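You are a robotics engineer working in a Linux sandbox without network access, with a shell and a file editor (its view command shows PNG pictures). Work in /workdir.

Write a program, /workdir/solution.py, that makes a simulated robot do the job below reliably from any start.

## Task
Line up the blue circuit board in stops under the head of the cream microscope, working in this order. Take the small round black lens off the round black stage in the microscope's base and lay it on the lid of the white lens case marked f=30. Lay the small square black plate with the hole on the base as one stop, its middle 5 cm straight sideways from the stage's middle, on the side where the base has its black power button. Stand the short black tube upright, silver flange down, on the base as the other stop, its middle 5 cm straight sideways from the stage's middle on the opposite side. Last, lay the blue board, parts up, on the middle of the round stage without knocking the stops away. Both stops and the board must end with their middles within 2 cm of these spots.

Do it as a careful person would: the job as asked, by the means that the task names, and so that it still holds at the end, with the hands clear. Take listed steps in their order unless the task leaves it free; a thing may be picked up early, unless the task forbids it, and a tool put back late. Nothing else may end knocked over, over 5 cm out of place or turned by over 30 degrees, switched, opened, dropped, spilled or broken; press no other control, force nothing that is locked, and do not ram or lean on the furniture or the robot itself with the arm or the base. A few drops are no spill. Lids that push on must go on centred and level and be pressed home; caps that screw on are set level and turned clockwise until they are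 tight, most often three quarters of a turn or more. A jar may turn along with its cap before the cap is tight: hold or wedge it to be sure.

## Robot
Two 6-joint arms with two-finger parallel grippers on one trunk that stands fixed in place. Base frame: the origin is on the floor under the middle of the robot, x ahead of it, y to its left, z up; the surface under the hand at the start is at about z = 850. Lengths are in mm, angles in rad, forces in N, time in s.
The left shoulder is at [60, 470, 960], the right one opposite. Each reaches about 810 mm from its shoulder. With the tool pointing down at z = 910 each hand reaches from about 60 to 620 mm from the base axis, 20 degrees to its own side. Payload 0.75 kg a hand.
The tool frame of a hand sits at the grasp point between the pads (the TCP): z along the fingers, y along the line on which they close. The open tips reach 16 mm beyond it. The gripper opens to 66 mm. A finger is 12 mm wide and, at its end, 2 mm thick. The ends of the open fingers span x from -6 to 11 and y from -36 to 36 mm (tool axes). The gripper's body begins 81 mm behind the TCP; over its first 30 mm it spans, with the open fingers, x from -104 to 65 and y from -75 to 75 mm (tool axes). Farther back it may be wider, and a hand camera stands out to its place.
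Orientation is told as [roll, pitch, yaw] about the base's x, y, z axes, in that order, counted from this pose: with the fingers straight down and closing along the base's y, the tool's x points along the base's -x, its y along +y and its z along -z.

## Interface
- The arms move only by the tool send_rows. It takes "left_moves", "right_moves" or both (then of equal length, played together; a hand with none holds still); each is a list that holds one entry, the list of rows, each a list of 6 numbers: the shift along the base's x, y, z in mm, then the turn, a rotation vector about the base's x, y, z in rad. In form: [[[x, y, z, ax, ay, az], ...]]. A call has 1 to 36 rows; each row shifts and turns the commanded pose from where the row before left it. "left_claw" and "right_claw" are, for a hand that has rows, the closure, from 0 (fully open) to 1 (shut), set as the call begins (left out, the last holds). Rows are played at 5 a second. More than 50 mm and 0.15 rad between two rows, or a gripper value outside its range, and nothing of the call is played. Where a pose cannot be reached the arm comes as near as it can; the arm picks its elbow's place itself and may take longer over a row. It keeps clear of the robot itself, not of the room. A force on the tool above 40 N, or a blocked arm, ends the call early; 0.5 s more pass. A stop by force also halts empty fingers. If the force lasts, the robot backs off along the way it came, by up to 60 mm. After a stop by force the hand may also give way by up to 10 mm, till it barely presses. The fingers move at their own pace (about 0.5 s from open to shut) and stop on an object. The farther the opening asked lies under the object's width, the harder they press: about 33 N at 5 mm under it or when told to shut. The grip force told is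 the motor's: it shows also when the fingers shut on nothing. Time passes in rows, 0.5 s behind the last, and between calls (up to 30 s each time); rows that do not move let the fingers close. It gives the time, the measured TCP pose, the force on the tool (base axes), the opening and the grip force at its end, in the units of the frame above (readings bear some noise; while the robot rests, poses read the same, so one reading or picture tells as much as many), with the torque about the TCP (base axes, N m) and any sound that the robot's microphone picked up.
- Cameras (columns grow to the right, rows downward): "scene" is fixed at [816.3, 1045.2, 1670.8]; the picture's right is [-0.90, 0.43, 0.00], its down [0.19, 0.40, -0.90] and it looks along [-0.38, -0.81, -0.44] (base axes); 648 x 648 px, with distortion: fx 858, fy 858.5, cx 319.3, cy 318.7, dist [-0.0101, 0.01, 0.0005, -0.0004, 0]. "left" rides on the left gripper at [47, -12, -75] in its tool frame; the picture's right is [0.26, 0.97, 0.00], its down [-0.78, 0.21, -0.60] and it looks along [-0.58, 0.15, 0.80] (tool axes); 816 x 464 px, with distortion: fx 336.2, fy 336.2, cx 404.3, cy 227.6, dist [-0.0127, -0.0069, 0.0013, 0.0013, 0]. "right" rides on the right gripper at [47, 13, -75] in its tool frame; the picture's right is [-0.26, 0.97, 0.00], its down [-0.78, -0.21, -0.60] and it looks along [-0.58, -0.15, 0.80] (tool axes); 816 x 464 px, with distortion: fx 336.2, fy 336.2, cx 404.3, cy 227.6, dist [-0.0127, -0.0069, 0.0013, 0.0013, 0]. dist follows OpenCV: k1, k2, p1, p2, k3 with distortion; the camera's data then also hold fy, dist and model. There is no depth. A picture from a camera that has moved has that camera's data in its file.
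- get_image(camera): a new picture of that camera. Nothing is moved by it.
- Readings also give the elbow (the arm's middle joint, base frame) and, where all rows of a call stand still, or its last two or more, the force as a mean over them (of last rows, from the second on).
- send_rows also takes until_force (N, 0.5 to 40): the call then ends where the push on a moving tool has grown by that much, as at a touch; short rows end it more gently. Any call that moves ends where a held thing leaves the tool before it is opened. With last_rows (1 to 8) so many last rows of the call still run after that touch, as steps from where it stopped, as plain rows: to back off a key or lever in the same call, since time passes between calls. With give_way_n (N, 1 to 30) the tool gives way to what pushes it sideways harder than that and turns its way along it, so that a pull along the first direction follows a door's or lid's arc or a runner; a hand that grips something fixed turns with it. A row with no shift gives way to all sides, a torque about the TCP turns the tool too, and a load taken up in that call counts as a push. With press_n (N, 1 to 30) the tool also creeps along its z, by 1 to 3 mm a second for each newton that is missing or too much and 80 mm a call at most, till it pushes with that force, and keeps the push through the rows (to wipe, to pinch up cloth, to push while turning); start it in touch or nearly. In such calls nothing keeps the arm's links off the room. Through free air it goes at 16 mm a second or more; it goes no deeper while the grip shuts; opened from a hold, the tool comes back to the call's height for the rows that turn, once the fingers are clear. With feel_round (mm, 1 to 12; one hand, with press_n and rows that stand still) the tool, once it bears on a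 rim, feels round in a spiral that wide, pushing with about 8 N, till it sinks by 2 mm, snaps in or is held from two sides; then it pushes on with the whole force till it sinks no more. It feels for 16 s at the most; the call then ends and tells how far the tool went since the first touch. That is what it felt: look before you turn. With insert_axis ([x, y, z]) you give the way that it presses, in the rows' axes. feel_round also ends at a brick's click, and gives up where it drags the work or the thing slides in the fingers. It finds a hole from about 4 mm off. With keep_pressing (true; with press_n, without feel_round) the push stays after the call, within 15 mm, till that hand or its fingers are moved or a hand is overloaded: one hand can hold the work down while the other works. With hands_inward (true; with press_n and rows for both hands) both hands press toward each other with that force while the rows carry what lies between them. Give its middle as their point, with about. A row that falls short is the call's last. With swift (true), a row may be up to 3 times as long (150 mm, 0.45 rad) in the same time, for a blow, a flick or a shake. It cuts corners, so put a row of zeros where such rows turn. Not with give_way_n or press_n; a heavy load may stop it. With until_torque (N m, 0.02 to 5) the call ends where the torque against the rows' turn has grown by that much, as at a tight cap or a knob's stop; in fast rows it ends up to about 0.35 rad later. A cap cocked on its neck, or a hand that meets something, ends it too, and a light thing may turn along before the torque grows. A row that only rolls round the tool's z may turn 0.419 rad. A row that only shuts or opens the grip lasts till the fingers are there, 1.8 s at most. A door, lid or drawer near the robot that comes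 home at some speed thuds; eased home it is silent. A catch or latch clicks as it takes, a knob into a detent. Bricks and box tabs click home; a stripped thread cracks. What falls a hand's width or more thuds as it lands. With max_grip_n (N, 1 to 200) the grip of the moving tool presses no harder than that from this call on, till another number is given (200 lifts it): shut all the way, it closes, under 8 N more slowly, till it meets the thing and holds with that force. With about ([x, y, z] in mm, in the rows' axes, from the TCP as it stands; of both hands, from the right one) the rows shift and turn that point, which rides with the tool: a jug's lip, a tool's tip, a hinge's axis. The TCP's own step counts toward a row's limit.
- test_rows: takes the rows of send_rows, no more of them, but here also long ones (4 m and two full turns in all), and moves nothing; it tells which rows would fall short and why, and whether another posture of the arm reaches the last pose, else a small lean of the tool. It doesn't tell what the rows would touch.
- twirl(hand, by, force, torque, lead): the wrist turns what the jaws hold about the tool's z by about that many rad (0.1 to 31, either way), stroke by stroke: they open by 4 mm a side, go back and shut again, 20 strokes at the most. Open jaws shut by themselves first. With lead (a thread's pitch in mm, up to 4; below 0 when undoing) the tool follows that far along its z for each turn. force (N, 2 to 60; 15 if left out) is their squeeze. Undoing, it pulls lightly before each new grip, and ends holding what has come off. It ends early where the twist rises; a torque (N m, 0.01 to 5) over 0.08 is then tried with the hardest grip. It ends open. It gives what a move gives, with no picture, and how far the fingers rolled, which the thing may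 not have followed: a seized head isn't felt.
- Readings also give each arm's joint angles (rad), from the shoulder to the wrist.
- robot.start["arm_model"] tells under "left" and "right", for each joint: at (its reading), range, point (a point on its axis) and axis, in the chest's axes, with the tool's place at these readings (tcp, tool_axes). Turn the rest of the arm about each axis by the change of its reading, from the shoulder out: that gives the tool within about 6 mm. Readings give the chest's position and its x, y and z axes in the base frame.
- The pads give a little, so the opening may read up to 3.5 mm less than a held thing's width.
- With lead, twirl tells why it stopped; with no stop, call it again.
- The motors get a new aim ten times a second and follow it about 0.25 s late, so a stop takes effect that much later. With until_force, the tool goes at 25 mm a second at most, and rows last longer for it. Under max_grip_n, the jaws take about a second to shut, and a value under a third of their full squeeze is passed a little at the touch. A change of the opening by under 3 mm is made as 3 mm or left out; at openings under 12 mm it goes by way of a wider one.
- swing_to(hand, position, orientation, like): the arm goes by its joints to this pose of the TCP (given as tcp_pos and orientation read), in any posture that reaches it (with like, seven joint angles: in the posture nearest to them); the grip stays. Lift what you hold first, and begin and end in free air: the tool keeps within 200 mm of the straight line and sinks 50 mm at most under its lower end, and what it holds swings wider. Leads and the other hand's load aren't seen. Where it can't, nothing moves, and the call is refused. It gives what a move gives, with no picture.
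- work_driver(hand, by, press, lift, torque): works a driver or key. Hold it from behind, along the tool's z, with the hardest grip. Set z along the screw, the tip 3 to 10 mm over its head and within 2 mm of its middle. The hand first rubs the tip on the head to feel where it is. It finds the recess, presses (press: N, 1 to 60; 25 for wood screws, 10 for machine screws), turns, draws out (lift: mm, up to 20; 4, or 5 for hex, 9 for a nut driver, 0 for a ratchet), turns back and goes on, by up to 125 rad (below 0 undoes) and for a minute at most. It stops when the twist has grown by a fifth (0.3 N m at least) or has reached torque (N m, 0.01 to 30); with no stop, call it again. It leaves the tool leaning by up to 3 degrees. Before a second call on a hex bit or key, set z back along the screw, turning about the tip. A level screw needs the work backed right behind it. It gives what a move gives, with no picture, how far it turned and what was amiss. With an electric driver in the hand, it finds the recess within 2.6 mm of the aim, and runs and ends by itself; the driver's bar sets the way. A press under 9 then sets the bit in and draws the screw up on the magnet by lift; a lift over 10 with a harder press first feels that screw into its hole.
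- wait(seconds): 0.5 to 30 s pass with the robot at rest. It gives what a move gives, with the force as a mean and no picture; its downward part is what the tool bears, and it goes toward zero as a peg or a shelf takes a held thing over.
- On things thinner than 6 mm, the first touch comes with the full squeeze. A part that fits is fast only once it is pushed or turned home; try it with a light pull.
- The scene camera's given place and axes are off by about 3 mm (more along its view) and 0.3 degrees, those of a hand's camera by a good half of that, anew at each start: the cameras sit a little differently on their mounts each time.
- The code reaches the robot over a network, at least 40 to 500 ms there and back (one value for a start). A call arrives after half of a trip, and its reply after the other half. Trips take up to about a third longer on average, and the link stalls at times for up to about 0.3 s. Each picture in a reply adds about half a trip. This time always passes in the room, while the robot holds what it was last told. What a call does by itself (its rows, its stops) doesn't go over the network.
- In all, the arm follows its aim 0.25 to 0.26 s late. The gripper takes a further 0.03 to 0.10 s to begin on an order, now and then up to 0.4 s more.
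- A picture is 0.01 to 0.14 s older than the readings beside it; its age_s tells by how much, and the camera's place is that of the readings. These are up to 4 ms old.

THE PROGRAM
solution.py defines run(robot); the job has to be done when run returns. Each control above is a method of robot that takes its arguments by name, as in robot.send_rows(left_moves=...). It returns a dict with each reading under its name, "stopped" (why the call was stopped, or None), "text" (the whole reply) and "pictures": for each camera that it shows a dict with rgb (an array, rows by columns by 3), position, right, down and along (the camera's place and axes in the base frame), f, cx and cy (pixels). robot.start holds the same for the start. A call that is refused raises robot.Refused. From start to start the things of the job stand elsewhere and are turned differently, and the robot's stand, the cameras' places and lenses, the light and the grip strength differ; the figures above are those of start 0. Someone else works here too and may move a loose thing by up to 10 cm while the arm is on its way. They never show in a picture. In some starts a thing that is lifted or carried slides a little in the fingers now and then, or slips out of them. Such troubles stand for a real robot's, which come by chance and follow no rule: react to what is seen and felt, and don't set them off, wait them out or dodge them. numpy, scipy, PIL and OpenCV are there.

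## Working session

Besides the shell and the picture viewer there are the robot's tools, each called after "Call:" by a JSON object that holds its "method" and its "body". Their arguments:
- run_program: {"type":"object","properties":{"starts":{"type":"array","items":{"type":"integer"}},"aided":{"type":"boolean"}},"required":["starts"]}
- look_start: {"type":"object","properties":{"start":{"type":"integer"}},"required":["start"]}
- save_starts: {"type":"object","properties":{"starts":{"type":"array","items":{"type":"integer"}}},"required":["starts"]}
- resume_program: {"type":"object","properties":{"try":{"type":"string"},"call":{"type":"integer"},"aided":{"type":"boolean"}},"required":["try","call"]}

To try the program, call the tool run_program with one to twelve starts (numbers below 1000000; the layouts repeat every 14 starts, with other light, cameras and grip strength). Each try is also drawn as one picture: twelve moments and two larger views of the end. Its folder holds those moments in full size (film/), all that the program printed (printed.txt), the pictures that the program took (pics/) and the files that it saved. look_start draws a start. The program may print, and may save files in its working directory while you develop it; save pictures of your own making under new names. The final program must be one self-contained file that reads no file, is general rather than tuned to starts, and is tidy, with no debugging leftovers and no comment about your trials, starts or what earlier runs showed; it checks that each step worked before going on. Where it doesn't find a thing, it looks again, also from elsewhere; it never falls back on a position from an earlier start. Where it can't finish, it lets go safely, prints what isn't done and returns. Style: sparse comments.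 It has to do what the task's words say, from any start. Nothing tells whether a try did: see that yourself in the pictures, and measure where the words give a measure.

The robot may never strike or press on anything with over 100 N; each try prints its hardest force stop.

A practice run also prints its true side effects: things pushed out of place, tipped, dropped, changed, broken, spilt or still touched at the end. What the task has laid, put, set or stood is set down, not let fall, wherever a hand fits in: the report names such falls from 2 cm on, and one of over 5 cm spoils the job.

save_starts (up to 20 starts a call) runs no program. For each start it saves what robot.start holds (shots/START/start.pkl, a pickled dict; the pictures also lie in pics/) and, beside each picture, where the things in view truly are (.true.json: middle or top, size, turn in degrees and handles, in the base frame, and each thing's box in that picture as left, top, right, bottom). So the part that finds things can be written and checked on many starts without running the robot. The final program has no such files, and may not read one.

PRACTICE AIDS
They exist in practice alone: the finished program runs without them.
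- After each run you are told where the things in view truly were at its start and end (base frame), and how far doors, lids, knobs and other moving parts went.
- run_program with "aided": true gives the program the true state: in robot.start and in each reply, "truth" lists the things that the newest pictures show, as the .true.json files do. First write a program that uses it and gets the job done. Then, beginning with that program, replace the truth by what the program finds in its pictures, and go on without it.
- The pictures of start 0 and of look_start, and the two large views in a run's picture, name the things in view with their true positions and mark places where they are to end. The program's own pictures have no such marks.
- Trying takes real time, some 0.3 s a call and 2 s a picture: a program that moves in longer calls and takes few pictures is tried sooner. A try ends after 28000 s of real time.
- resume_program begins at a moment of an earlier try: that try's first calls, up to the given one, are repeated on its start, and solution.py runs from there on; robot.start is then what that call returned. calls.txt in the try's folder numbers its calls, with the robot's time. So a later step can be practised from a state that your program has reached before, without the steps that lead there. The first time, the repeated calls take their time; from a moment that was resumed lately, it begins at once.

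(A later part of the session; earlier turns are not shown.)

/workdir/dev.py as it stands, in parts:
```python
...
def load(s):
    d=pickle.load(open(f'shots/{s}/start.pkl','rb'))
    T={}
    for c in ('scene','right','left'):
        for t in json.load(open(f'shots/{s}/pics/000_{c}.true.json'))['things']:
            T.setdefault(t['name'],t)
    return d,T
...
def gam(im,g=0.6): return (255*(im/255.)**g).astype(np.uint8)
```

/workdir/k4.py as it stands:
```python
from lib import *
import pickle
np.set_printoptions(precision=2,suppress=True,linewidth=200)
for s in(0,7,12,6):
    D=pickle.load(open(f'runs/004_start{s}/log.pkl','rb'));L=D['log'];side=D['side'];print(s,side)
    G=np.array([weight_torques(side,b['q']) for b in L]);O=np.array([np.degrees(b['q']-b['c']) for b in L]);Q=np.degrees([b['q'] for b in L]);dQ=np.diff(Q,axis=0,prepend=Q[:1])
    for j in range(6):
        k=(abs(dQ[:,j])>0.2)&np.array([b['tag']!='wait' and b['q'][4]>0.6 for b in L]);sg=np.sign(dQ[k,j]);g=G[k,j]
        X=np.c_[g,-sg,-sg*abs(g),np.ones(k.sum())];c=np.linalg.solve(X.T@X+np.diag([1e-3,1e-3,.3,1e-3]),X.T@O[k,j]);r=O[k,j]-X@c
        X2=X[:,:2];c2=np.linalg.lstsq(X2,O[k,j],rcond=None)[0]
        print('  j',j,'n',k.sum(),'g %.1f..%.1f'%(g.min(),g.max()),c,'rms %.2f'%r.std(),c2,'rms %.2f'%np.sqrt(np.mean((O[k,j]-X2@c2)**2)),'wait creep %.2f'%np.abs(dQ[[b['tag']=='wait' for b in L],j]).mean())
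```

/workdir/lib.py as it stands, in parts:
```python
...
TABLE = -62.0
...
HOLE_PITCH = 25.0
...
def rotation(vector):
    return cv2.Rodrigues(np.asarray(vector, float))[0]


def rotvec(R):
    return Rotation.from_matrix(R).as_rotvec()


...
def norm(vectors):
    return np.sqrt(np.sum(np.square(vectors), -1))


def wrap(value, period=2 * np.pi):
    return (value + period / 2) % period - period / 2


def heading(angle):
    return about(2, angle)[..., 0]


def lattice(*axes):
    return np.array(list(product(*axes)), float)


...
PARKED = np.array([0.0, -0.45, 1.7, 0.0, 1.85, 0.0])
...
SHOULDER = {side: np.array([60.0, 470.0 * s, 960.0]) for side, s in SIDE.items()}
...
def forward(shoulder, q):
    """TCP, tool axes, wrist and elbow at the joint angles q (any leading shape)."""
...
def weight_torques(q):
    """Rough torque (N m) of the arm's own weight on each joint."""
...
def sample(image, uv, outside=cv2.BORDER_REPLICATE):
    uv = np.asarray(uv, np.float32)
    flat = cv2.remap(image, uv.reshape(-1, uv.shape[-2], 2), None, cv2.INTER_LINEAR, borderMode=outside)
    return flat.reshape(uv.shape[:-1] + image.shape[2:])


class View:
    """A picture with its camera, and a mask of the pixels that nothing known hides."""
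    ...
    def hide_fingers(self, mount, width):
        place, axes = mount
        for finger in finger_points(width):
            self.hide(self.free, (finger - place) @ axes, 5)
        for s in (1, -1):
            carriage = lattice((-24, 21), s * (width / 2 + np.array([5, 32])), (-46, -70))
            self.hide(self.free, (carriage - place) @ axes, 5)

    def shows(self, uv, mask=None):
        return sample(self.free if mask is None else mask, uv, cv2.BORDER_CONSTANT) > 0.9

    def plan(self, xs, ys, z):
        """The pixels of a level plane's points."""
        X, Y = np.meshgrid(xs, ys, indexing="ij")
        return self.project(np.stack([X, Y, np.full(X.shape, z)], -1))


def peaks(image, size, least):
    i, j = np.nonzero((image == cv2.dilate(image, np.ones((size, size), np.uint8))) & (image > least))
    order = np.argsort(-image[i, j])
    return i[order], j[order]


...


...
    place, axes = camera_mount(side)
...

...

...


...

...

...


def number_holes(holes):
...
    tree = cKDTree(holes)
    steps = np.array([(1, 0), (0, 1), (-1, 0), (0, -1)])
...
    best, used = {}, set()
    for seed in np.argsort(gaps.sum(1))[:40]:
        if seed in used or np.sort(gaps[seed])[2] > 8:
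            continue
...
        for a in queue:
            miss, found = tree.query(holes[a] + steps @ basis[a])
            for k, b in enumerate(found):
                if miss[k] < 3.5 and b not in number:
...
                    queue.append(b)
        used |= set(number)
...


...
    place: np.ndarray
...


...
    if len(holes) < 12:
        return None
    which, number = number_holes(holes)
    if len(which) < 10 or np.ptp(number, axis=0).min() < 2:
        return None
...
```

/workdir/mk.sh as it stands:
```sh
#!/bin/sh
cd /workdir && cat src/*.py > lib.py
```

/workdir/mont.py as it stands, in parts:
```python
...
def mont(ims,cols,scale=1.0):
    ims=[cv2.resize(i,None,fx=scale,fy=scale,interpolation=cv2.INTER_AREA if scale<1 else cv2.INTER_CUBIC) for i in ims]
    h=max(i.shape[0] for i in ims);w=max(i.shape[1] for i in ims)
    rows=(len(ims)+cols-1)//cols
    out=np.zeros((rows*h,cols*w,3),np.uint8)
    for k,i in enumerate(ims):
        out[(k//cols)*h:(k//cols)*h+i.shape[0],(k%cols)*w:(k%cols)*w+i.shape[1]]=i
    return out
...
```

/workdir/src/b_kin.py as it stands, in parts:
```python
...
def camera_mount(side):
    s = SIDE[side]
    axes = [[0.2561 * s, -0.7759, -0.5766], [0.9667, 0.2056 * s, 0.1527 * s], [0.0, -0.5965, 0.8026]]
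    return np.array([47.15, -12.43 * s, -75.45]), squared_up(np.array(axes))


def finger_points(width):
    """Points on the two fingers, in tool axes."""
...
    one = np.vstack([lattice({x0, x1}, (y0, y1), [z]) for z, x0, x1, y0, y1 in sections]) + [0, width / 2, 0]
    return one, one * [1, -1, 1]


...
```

View /workdir/v/a.png

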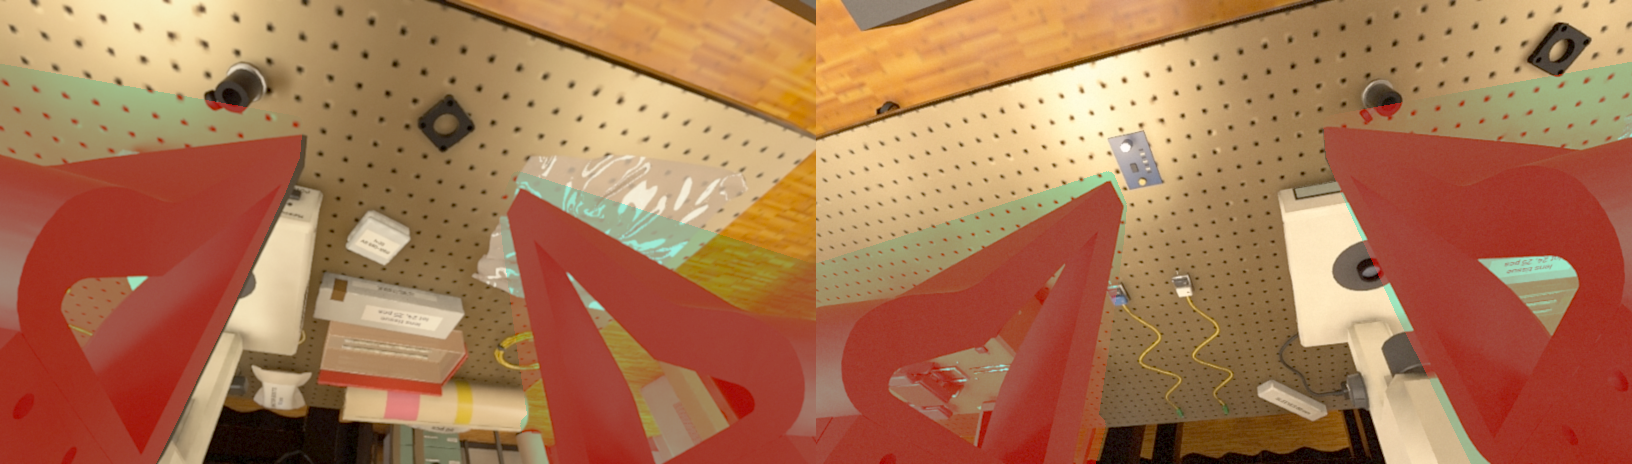

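```bash
cd /workdir && python - <<'E'
import re
s=open('src/b_kin.py').read()
s=s.replace("""    sections = [(15.6, 9, 9, 0, 2), (14, -0.4, -0.4, 0, 2), (2, -5, 13, 0, 8), (-12, -10, 18, 1, 14),
                (-28, -17, 24, 2, 21), (-48, -27, 33, 5, 28)]
""","""    sections = [(15.6, 9, 9, -0.5, 1.5), (14, -0.4, -0.4, -0.5, 1.5), (2, -5, 12, 0, 6.5), (-12, -10, 14.5, 1, 13),
                (-28, -16, 17.5, 2, 20.5), (-46, -22, 21, 4, 28)]
""")
open('src/b_kin.py','w').write(s)
s=open('src/d_view.py').read()
s=s.replace("lattice((-30, 21), s * (width / 2 + np.array([6, 29])), (-38, -70))","lattice((-24, 21), s * (width / 2 + np.array([5, 32])), (-46, -70))")
open('src/d_view.py','w').write(s)
E
cat > src/e_fit.py <<'E'
def find_edges(view, image, uv, normals, reach, blur=1.0):
    """Where the image rises most steeply along each normal, and by how much."""
    steps = np.arange(-reach - 3 * blur, reach + 3 * blur + 0.1, 0.25)
    profile = sample(image, uv[:, None] + steps[:, None] * normals[:, None])
    slope = gaussian_filter1d(profile, 4 * blur, axis=1, order=1) * 10 * blur
    best = np.argmax(slope * (np.abs(steps) <= reach) * (1 - 0.3 * (steps / reach) ** 2), 1)
    return uv + steps[best, None] * normals, slope[np.arange(len(uv)), best]


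def fit_fingers(view, side, width):
    """The camera's place in tool axes, from the edges of the open fingers; None if they do not stand out."""
    place, axes = camera_mount(side)
    outline = np.array([[16.79, 18.76, -25], [9.06, -0.29, 15.58], [-0.44, -0.89, 13.89], [-14.52, 3.02, -25]])
    at = np.r_[np.linspace(0.1, 0.95, 14), 1.3, 1.5, 1.7, np.linspace(2.08, 2.9, 14)]
    one, ahead = (np.stack([np.interp(t, range(4), c) for c in (outline + [0, width / 2, 0]).T], 1) for t in (at, at + 0.01))
    points, ahead = (np.vstack([a, a * [1, -1, 1]]) for a in (one, ahead))
    image, shift = view.rgb.mean(2) ** 0.7, np.zeros(3)

    def pixels(shift, points=points):
        return view.pixels((points - place - shift) @ axes)

    for reach in (22, 10, 5, 3):
        along = pixels(shift, ahead) - pixels(shift)
        normals = along[:, ::-1] * [-1, 1] / norm(along)[:, None] * np.repeat([1, -1], len(at))[:, None]
        edges, rise = find_edges(view, image, pixels(shift), normals, reach)
        fit = least_squares(lambda s: np.r_[(rise > 3) * np.sum((pixels(s) - edges) * normals, 1), s / 5],
                            shift, loss="cauchy", f_scale=0.7)
        shift = fit.x
    agree = ((rise > 3) & (np.abs(fit.fun[:-3]) < 1.2)).reshape(2, -1)
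    return place + shift if min(agree[:, :14].mean(1).min(), agree[:, 17:].mean(1).min()) > 0.4 else None


def find_holes(view):
    """The table's holes, where the view as it stands would place them."""
    height = view.place[2] - TABLE
    middle, half = view.place + view.axes[:, 2] * height, np.clip(1.3 * height, 160, 300)
    xs, ys = (np.arange(c - half, c + half) for c in middle[:2])
    uv = view.plan(xs, ys, TABLE)
    flat = sample(view.shade, uv)
    core = cv2.GaussianBlur(flat, (0, 0), 1.5)
    rim = np.min([np.roll(core, (7 * heading(a)[:2]).round().astype(int), (0, 1)) for a in np.arange(10) * np.pi / 5], 0)
    seen = cv2.erode(view.shows(uv).astype(np.uint8), np.ones((9, 9), np.uint8), borderValue=0)
    blob = cv2.GaussianBlur(flat, (0, 0), 4) - core
    i, j = peaks(blob, 9, 0)
    keep = (rim[i, j] - core[i, j] > 0.1) & (seen[i, j] > 0)
    i, j = i[keep], j[keep]

    def vertex(before, after):
        return (after - before) / (2 * (2 * blob[i, j] - before - after) + 1e-9)

    return np.c_[xs[i] + vertex(blob[i - 1, j], blob[i + 1, j]), ys[j] + vertex(blob[i, j - 1], blob[i, j + 1])]


def number_holes(holes):
    """The largest patch of neighbouring holes: their indices, and their rows and columns."""
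    tree = cKDTree(holes)
    steps = np.array([(1, 0), (0, 1), (-1, 0), (0, -1)])
    gaps, near = tree.query(holes[:, None] + HOLE_PITCH * steps)
    best, used = {}, set()
    for seed in np.argsort(gaps.sum(1))[:40]:
        if seed in used or np.sort(gaps[seed])[2] > 8:
            continue
        sides = [k if gaps[seed, k] < gaps[seed, k + 2] else k + 2 for k in (0, 1)]
        basis = {seed: np.array([(holes[near[seed, k]] - holes[seed]) * steps[k].sum() for k in sides])}
        number, queue = {seed: np.zeros(2)}, [seed]
        for a in queue:
            miss, found = tree.query(holes[a] + steps @ basis[a])
            for k, b in enumerate(found):
                if miss[k] < 3.5 and b not in number:
                    number[b], basis[b] = number[a] + steps[k], basis[a].copy()
                    basis[b][k % 2] = (basis[a][k % 2] + (holes[b] - holes[a]) * steps[k].sum()) / 2
                    queue.append(b)
        used |= set(number)
        best = max(best, number, key=len)
    return np.array(list(best), int), np.array(list(best.values()))


@dataclass
class GridFit:
    """A camera's axes and height, its place counted from some hole, and the covariance of the six."""
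    axes: np.ndarray
    place: np.ndarray
    spread: np.ndarray


def fit_grid(view):
    """Turns and shifts the camera until the table's holes lie on a square grid."""
    holes = find_holes(view)
    if len(holes) < 12:
        return None
    which, number = number_holes(holes)
    if len(which) < 10 or np.ptp(number, axis=0).min() < 2:
        return None
    rays = (np.c_[holes, np.full(len(holes), TABLE)] - view.place) @ view.axes
    axes, place = view.axes, view.place - np.r_[np.mean(holes[which] - HOLE_PITCH * number, 0), 0]

    def landed(change):
        d, o = rays @ (rotation(change[3:]) @ axes).T, place + change[:3]
        return o[:2] + d[:, :2] * (TABLE - o[2]) / np.minimum(d[:, 2:], -1e-3)

    for n in range(12):
        at = landed(np.zeros(6))
        if n >= 5:
            which = np.nonzero(norm(wrap(at, HOLE_PITCH)) < 3)[0]
            number = np.round(at[which] / HOLE_PITCH)
            if len(which) < 10:
                return None
        miss = at[which] - HOLE_PITCH * number
        weight = np.repeat(1 / np.sqrt(1 + norm(miss) ** 2 / (16 if n < 3 else 1.5)), 2)
        J = np.stack([(landed(1e-4 * e) - at)[which].ravel() / 1e-4 * weight for e in np.eye(6)], 1)
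        change = np.linalg.lstsq(J, -miss.ravel() * weight, rcond=None)[0]
        axes, place = rotation(change[3:]) @ axes, place + change[:3]
    rms = np.sqrt(np.mean(miss ** 2))
    if rms > 1.0 or norm(rotvec(axes @ view.axes.T)) > 0.2 or abs(place[2] - view.place[2]) > 35:
        return None
    return GridFit(axes, place, np.linalg.pinv(J.T @ J) * (2 * max(rms, 0.4)) ** 2)


E
./mk.sh
cat > t2.py <<'E'
from lib import *
from dev import *
import time,sys
np.set_printoptions(precision=2,suppress=True,linewidth=200)
ims=[];A=[]
for s in range(40):
    d,T=load(s)
    for c in('left','right'):
        v=View(d['pictures'][c]);m=fit_fingers(v,c,65.9)
        A.append(np.full(3,np.nan) if m is None else m-camera_mount(c)[0])
        if s in(3,8,17):
            v.hide_fingers((m if m is not None else camera_mount(c)[0],camera_mount(c)[1]),66);im=gam(d['pictures'][c]['rgb'][...,::-1]).copy();im[v.free==0,2]=160;ims.append(im)
A=np.array(A);print(np.isnan(A[:,0]).sum(),np.nanmean(A,0),np.nanstd(A,0))
cv2.imwrite('v/a.png',mont(ims,2,.8))
for s in(0,7,12,6):
    D=pickle.load(open(f'runs/004_start{s}/log.pkl','rb'));side=D['side'];M=[];G=[];t=time.time()
    for b in D['log']:
        if 'pic' in b:
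            v=View(b['pic']);m=fit_fingers(v,side,65.9)
            if m is not None:M.append(m-camera_mount(side)[0])
            v.hide_fingers((m if m is not None else camera_mount(side)[0],camera_mount(side)[1]),66);g=fit_grid(v)
            G.append(np.full(6,np.nan) if g is None else np.sqrt(np.diag(g.spread))*[1,1,1,57,57,57])
    print(s,len(M),len(G),np.median(M,0),np.std(M,0),np.isnan(np.array(G)[:,0]).sum(),np.nanmedian(G,0),np.nanmax(G,0),time.time()-t)
    b=[b for b in D['log'] if 'pic' in b][:3]
    for x in b:
        j=np.array(x['j'])[[0,1,3,4,5,6]];print('   ',j-x['q']*([-1,1,1,-1,1,-1] if side=='left' else 1),np.round((j-x['q']*([-1,1,1,-1,1,-1] if side=='left' else 1))*1000,1))
E
python t2.py
```

```text
0 [-0.08 -0.    0.26] [1.64 1.09 1.69]
0 8 10 [ 0.34 -0.99 -1.09] [0.01 0.01 0.03] 0 [0.59 0.55 0.41 0.12 0.13 0.05] [0.78 0.65 0.5  0.14 0.24 0.08] 0.6917312145233154
    [ 0.  0. -0.  0.  0. -0.] [ 0.7  1.1 -1.5  0.8  1.8 -1.8]
    [ 0.  0. -0. -0.  0. -0.] [ 1.1  2.2 -1.3 -0.3  1.1 -1.6]
    [-0. -0. -0.  0.  0. -0.] [-0.2 -0.  -0.6  1.6  0.2 -1.4]
7 28 28 [-0.52 -0.35 -0.48] [0.02 0.01 0.04] 0 [0.54 0.41 0.25 0.09 0.12 0.04] [1.19 1.03 0.42 0.27 0.34 0.09] 1.6932358741760254
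    [ 0.  0. -0. -0.  0.  0.] [ 0.4  1.8 -1.6 -1.6  0.5  0. ]
    [ 0.  0. -0. -0.  0. -0.] [ 0.2  1.7 -2.2 -0.8  0.9 -0.3]
    [ 0.  0. -0. -0.  0. -0.] [ 0.3  1.4 -2.1 -1.8  0.4 -1.6]
12 26 28 [-1.43 -1.23  0.97] [0.01 0.01 0.04] 0 [0.53 0.34 0.27 0.07 0.13 0.04] [1.12 0.86 0.53 0.21 0.26 0.09] 1.4963953495025635
    [-0. -0. -0.  0. -0. -0.] [-0.8 -0.1 -0.7  2.  -0.6 -0.8]
    [-0.  0. -0. -0.  0.  0.] [-0.1  1.8 -2.6 -1.4  1.2  0.2]
    [ 0.  0. -0. -0. -0. -0.] [ 0.7  0.  -0.5 -0.4 -1.2 -2.1]
6 25 28 [-2.   -0.41  1.2 ] [0.02 0.01 0.07] 0 [0.56 0.5  0.26 0.12 0.15 0.05] [1.49 0.87 0.43 0.19 0.38 0.08] 1.5563979148864746
    [-0.  0. -0.  0. -0. -0.] [-1.1  0.6 -1.1  1.3 -1.1 -2.7]
    [-0.  0. -0. -0. -0.  0.] [-0.2  1.4 -0.9 -3.4 -0.8  2.8]
    [ 0.  0. -0.  0.  0. -0.] [ 0.5  2.6 -3.6  0.7  0.7 -1.2]
```

View /workdir/v/a.png

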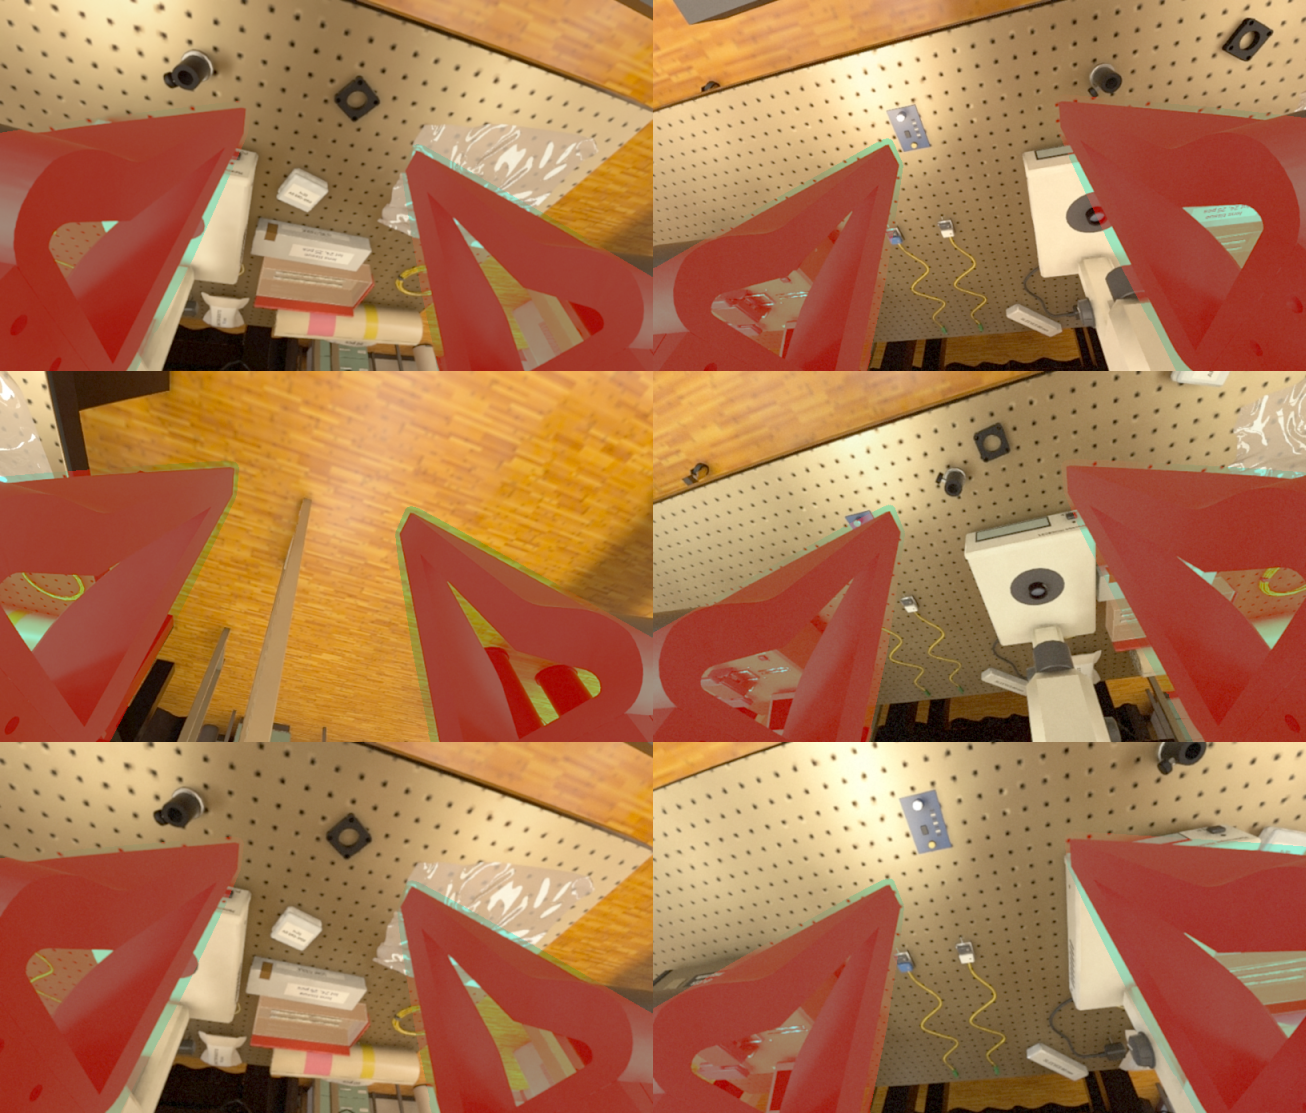

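```bash
cd /workdir && sed -i 's/weight_torques(side,b\[.q.\])/weight_torques(b["q"])/' k4.py && python k4.py; python - <<'E'
from lib import *
print(forward(SHOULDER['left'],PARKED))
E
head -c 1500 runs/003_start11/calls.txt; python - <<'E'
import pickle
L=pickle.load(open('/workdir/runs/003_start11/log.pkl','rb'));print(L[3]['text'][:1500]);print({k:v for k,v in L[3].items() if k not in('text','pictures','truth','cmd')}); print(type(L[3].get('truth')))
E
```

```text
0 right
  j 0 n 28 g 0.0..0.0 [ 0.    0.17  0.   -0.18] rms 0.35 [0.   0.17] rms 0.40 wait creep 0.03
  j 1 n 14 g 1.5..8.9 [ 0.18  0.48  0.08 -0.63] rms 0.25 [0.06 0.83] rms 0.42 wait creep 0.05
  j 2 n 23 g 3.3..3.8 [-0.07 -0.59  0.3   0.29] rms 0.31 [0.01 0.51] rms 0.32 wait creep 0.12
  j 3 n 27 g -0.3..0.3 [ 5.53  0.04  0.12 -0.08] rms 0.44 [5.38 0.07] rms 0.45 wait creep 0.03
  j 4 n 31 g -0.3..0.0 [ 1.59  0.37 -0.36  0.58] rms 0.29 [-1.75  0.43] rms 0.50 wait creep 0.05
  j 5 n 33 g -0.0..0.0 [-59.61   0.38  -0.07   0.06] rms 1.22 [-325.98    0.58] rms 1.02 wait creep 0.06
7 left
  j 0 n 61 g 0.0..0.0 [0.   0.17 0.   0.15] rms 0.34 [0.   0.19] rms 0.38 wait creep 0.02
  j 1 n 35 g 5.1..9.1 [ 0.27  0.47  0.07 -0.77] rms 0.29 [0.16 0.95] rms 0.33 wait creep 0.05
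  j 2 n 74 g 3.5..4.1 [ 0.61  0.1   0.1  -3.8 ] rms 0.40 [-0.39  0.49] rms 0.43 wait creep 0.08
  j 3 n 76 g -0.4..0.2 [ 7.76 -0.06  0.44  1.22] rms 0.67 [ 4.95 -0.09] rms 1.14 wait creep 0.05
  j 4 n 74 g -0.2..0.3 [-0.57  0.11  0.68  2.08] rms 0.68 [-1.09  0.2 ] rms 2.19 wait creep 0.05
  j 5 n 88 g -0.0..0.0 [-186.55    0.14    0.04   -0.37] rms 1.46 [-217.26    0.18] rms 1.49 wait creep 0.08
12 left
  j 0 n 68 g 0.0..0.0 [ 0.    0.17  0.   -0.23] rms 0.23 [0.   0.17] rms 0.33 wait creep 0.03
  j 1 n 41 g 3.0..8.9 [0.09 0.31 0.1  0.16] rms 0.33 [0.1 0.8] rms 0.39 wait creep 0.05
  j 2 n 71 g 3.5..3.9 [ 1.54 -0.6   0.29 -5.83] rms 0.38 [-0.03  0.52] rms 0.42 wait creep 0.09
  j 3 n 79 g -0.1..0.4 [2.89 0.13 0.11 0.49] rms 0.57 [4.74 0.13] rms 0.63 wait creep 0.04
  j 4 n 85 g -0.2..0.2 [ 3.98  0.2  -0.02  0.38] rms 0.44 [4.06 0.2 ] rms 0.58 wait creep 0.08
  j 5 n 81 g -0.0..0.0 [-19.86   0.18   0.01  -0.91] rms 0.77 [-302.6     0.25] rms 1.06 wait creep 0.07
6 right
  j 0 n 65 g 0.0..0.0 [ 0.    0.14  0.   -0.06] rms 0.15 [0.   0.13] rms 0.16 wait creep 0.02
  j 1 n 37 g 6.2..9.6 [ 0.24  0.62  0.07 -0.41] rms 0.20 [0.18 1.12] rms 0.22 wait creep 0.06
  j 2 n 79 g 3.7..4.1 [-0.99 -0.21  0.16  3.52] rms 0.39 [-0.09  0.39] rms 0.40 wait creep 0.10
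  j 3 n 73 g -0.3..0.3 [ 4.19  0.13 -0.03  0.  ] rms 0.22 [4.19 0.13] rms 0.22 wait creep 0.06
  j 4 n 82 g -0.1..0.4 [ 2.31  0.26 -0.01  0.77] rms 0.40 [7.01 0.27] rms 0.62 wait creep 0.08
  j 5 n 80 g -0.0..0.0 [-70.3    0.11   0.02  -0.18] rms 0.55 [-178.99    0.13] rms 0.46 wait creep 0.08
(array([ 276.53781793,  470.        , 1151.3006878 ]), array([[-0.99913515,  0.        ,  0.04158066],
       [ 0.        ,  1.        ,  0.        ],
       [-0.04158066,  0.        , -0.99913515]]), array([ 268.23415964,  470.        , 1350.82797731]), array([ -16.46122616,  470.        , 1256.2312686 ]))
1 1.7 s send_rows
2 1.9 s get_image
3 2.2 s get_image
4 4.4 s send_rows
5 4.6 s get_image
6 4.9 s get_image
7 6.8 s send_rows
8 7.0 s get_image
9 7.3 s get_image
10 9.9 s send_rows
11 10.1 s get_image
12 10.4 s get_image
13 13.0 s send_rows
14 13.2 s get_image
15 13.5 s get_image
16 16.3 s send_rows
17 16.6 s get_image
18 16.9 s get_image
19 19.5 s send_rows
20 19.8 s get_image
21 20.1 s get_image
22 22.5 s send_rows
23 22.7 s get_image
24 23.0 s get_image
25 24.6 s send_rows
26 26.9 s send_rows
27 27.1 s get_image
28 27.5 s get_image
29 29.9 s send_rows
30 33.6 s send_rows
31 37.5 s send_rows
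32 39.5 s send_rows
33 39.7 s get_image
34 40.0 s get_image
35 41.6 s send_rows
36 41.9 s get_image
37 42.2 s get_image
38 43.8 s send_rows
39 44.0 s get_image
40 44.4 s get_image
41 45.8 s send_rows
42 46.0 s get_image
43 46.3 s get_image
44 48.1 s send_rows
45 48.3 s get_image
46 48.7 s get_image
47 50.5 s send_rows
48 50.7 s get_image
49 51.0 s get_image
50 53.9 s send_rows
51 54.1 s get_image
52 54.4 s get_image
53 56.0 s send_rows
54 58.3 s send_rows
55 58.5 s get_image
56 58.8 s get_image
57 60.7 s send_rows
58 60.9 s get_image
59 61.2 s get_image
60 63.5 s send_rows
61 63.7 s get_image
62 64.0 s get_image
63 66.2 s send_rows
64 66.4 s get_image
65 66.8 s get_image
66 69.5 s send_rows
time: 9.9
left_tcp_pos: [282.4, 65.1, 1075.6]
left_orientation: [0.012, 0.005, 0.0]
left_contact_force: [1.4, -2.7, 1.3]
left_mean force: [1.41, -2.29, 1.8]
left_moment: [0.06, 0.1, -0.04]
left_grip_width: 66.0
left_gripper_force: 0.0
left_joint angles: [1.07, 0.398, 0.0, 0.965, -0.002, 1.792, 1.068]
left_elbow: [142.0, 320.1, 1214.1]
right_tcp_pos: [248.9, -250.9, 1080.4]
right_orientation: [0.004, -0.862, 0.791]
right_contact_force: [2.3, 7.2, 5.0]
right_mean force: [3.31, 7.41, 5.69]
right_moment: [-0.4, 0.25, -0.09]
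right_grip_width: 66.0
right_gripper_force: 0.1
right_joint angles: [0.932, -0.752, 0.0, 2.354, -0.164, 0.689, 0.218]
right_elbow: [-36.0, -599.9, 1219.9]
right joints allow a turn about the tool's z of: [2.793, -3.142]
chest position: [-0.0, -0.1, 960.0]
chest axes: [[1.0, 0.0, 0.0], [0.0, 1.0, 0.0], [0.0, 0.0, 1.0]]
{'stopped': None, 'time': 9.9, 'left_tcp_pos': [282.4, 65.1, 1075.6], 'left_orientation': [0.012, 0.005, 0.0], 'left_contact_force': [1.4, -2.7, 1.3], 'left_mean force': [1.41, -2.29, 1.8], 'left_moment': [0.06, 0.1, -0.04], 'left_grip_width': 66.0, 'left_gripper_force': 0.0, 'left_joint angles': [1.07, 0.398, 0.0, 0.965, -0.002, 1.792, 1.068], 'left_elbow': [142.0, 320.1, 1214.1], 'right_tcp_pos': [248.9, -250.9, 1080.4], 'right_orientation': [0.004, -0.862, 0.791], 'right_contact_force': [2.3, 7.2, 5.0], 'right_mean force': [3.31, 7.41, 5.69], 'right_moment': [-0.4, 0.25, -0.09], 'right_grip_width': 66.0, 'right_gripper_force': 0.1, 'right_joint angles': [0.932, -0.752, 0.0, 2.354, -0.164, 0.689, 0.218], 'right_elbow': [-36.0, -599.9, 1219.9], "right joints allow a turn about the tool's z of": [2.793, -3.142], 'chest position': [-0.0, -0.1, 960.0], 'chest axes': [[1.0, 0.0, 0.0], [0.0, 1.0, 0.0], [0.0, 0.0, 1.0]]}
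<class 'list'>
```

```bash
cd /workdir && cat > k6.py <<'E'
from lib import *
import pickle
np.set_printoptions(precision=2,suppress=True,linewidth=200)
def jac(q):
    p,R,_,_=forward(np.zeros(3),q);P,RR,_,_=forward(np.zeros(3),q+1e-5*np.eye(6))
    return np.c_[P-p,rotvec(RR@R.T)].T/1e-5
for s in(0,7,12,6):
    D=pickle.load(open(f'runs/004_start{s}/log.pkl','rb'));L=D['log'];side=D['side'];print(s,side)
    X=[];Y=[];Jn=[]
    for a,b in zip(L,L[1:]):
        if b['tag']=='wait': continue
        dq=np.degrees(b['q']-a['q']);G=weight_torques(b['q']);Ji=np.degrees(np.linalg.inv(jac(b['c'])))*[1,1,1,.01745,.01745,.01745]
        for j in range(6):
            if abs(dq[j])>0.25:
                e=np.eye(6)[j];sg=np.sign(dq[j]);X.append(np.r_[e*G[j],-e*sg,-e*sg*abs(G[j]),Ji[j],e]);Y.append(np.degrees(b['q']-b['c'])[j]);Jn.append(j)
    X=np.array(X);Y=np.array(Y);Jn=np.array(Jn)
    for bias in(1e-3,.5):
        pr=np.r_[1,1,1,10,10,10,[1]*6,.01,.2,.2,.5,.5,.01,20,20,20,3,3,3,[bias]*6]
        c=np.linalg.solve(X.T@X/.04+np.diag(1/pr**2),X.T@Y/.04);r=Y-X@c
        print('  k',c[:6],'b',c[6:12],'bg',c[12:18],'\n  delta',c[18:24],'bias',c[24:],'rms',np.array([r[Jn==j].std() for j in range(6)]))
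    print('  start',D['start'][side+'_tcp_pos'],D['start'][side+'_orientation'],'first',np.degrees(L[0]['q']-L[0]['c']))
E
python k6.py
```

```text
0 right
  k [  0.     0.03   0.02   0.33   3.79 -28.81] b [ 0.17  0.51 -0.27  0.1   0.29  0.24] bg [ 0.    0.07  0.21  0.17 -0.48 -0.  ] 
  delta [-3.25 -2.38 -2.29 -0.69  1.53 -0.43] bias [ 0. -0.  0. -0. -0. -0.] rms [0.29 0.31 0.31 0.32 0.32 0.33]
  k [ 0.    0.14  0.06  0.75  1.26 -4.04] b [ 0.2   0.46 -0.13  0.1   0.35  0.23] bg [ 0.    0.08  0.18  0.16 -0.47 -0.  ] 
  delta [-1.18 -3.18  1.33 -0.09  1.48 -1.09] bias [ 0.59 -0.39  0.32 -0.48 -0.7  -0.12] rms [0.27 0.19 0.29 0.23 0.24 0.29]
  start [329.6, -377.7, 1162.6] [-0.004, 0.007, 0.002] first [-0.33  0.65 -0.54  0.31  0.43 -0.29]
7 left
  k [   0.      0.12    0.06    2.58    1.06 -102.17] b [ 0.17  0.25  0.57 -0.04  0.17  0.23] bg [ 0.    0.11 -0.01  0.56  0.1  -0.  ] 
  delta [0.91 1.43 4.55 0.9  0.42 1.05] bias [ 0.  0.  0. -0.  0.  0.] rms [0.2  0.24 0.33 0.36 0.33 0.38]
  k [ 0.    0.09 -0.09  1.09  1.26  6.45] b [ 0.18  0.45  0.56 -0.07  0.15  0.22] bg [ 0.    0.09 -0.01  0.71  0.18 -0.  ] 
  delta [-2.43  2.74  5.17  1.07  0.63  1.29] bias [ 0.26  0.59  0.11 -0.33 -0.3   1.07] rms [0.2  0.25 0.27 0.32 0.29 0.27]
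  start [271.1, 103.3, 1076.9] [0.012, 0.007, -0.002] first [ 1.37  0.94 -1.56 -1.06  0.79  0.77]
12 left
  k [  0.     0.15  -0.18  -0.81   1.78 -12.72] b [0.18 0.45 0.25 0.1  0.19 0.2 ] bg [ 0.    0.07  0.06  0.28 -0.15 -0.  ] 
  delta [-5.03 -2.6  -3.93 -0.29  1.65  0.04] bias [ 0.  0. -0. -0. -0.  0.] rms [0.3  0.24 0.27 0.41 0.3  0.35]
  k [  0.     0.09   0.16  -0.2    2.19 -15.62] b [0.18 0.47 0.14 0.1  0.2  0.21] bg [ 0.    0.07  0.09  0.22 -0.05 -0.  ] 
  delta [-3.58 -2.9  -0.32 -0.25  1.23  0.03] bias [ 0.11  0.51 -0.87  0.06 -0.38  0.22] rms [0.3  0.26 0.28 0.36 0.28 0.32]
  start [298.7, 364.6, 1149.5] [0.003, 0.011, -0.002] first [-0.02  0.64 -0.64 -0.3   0.5   0.  ]
6 right
  k [  0.     0.18   0.13   2.64   1.01 -29.96] b [0.13 0.44 0.16 0.23 0.27 0.16] bg [ 0.    0.09  0.06 -0.31 -0.16  0.  ] 
  delta [ 0.03 -0.57  3.32  0.    0.32 -0.2 ] bias [ 0.  0.  0. -0. -0. -0.] rms [0.15 0.15 0.29 0.23 0.31 0.26]
  k [0.   0.13 0.11 2.32 1.9  0.18] b [0.13 0.48 0.26 0.22 0.28 0.17] bg [ 0.    0.09  0.03 -0.26 -0.21  0.  ] 
  delta [ 0.22 -0.6   4.7   0.    0.3  -0.36] bias [-0.01  0.37  0.3   0.05 -0.44 -0.26] rms [0.15 0.15 0.27 0.24 0.27 0.25]
  start [272.4, -406.7, 1183.2] [0.0, 0.002, 0.004] first [ 0.38  0.59  0.11 -0.01  0.2   0.37]
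```

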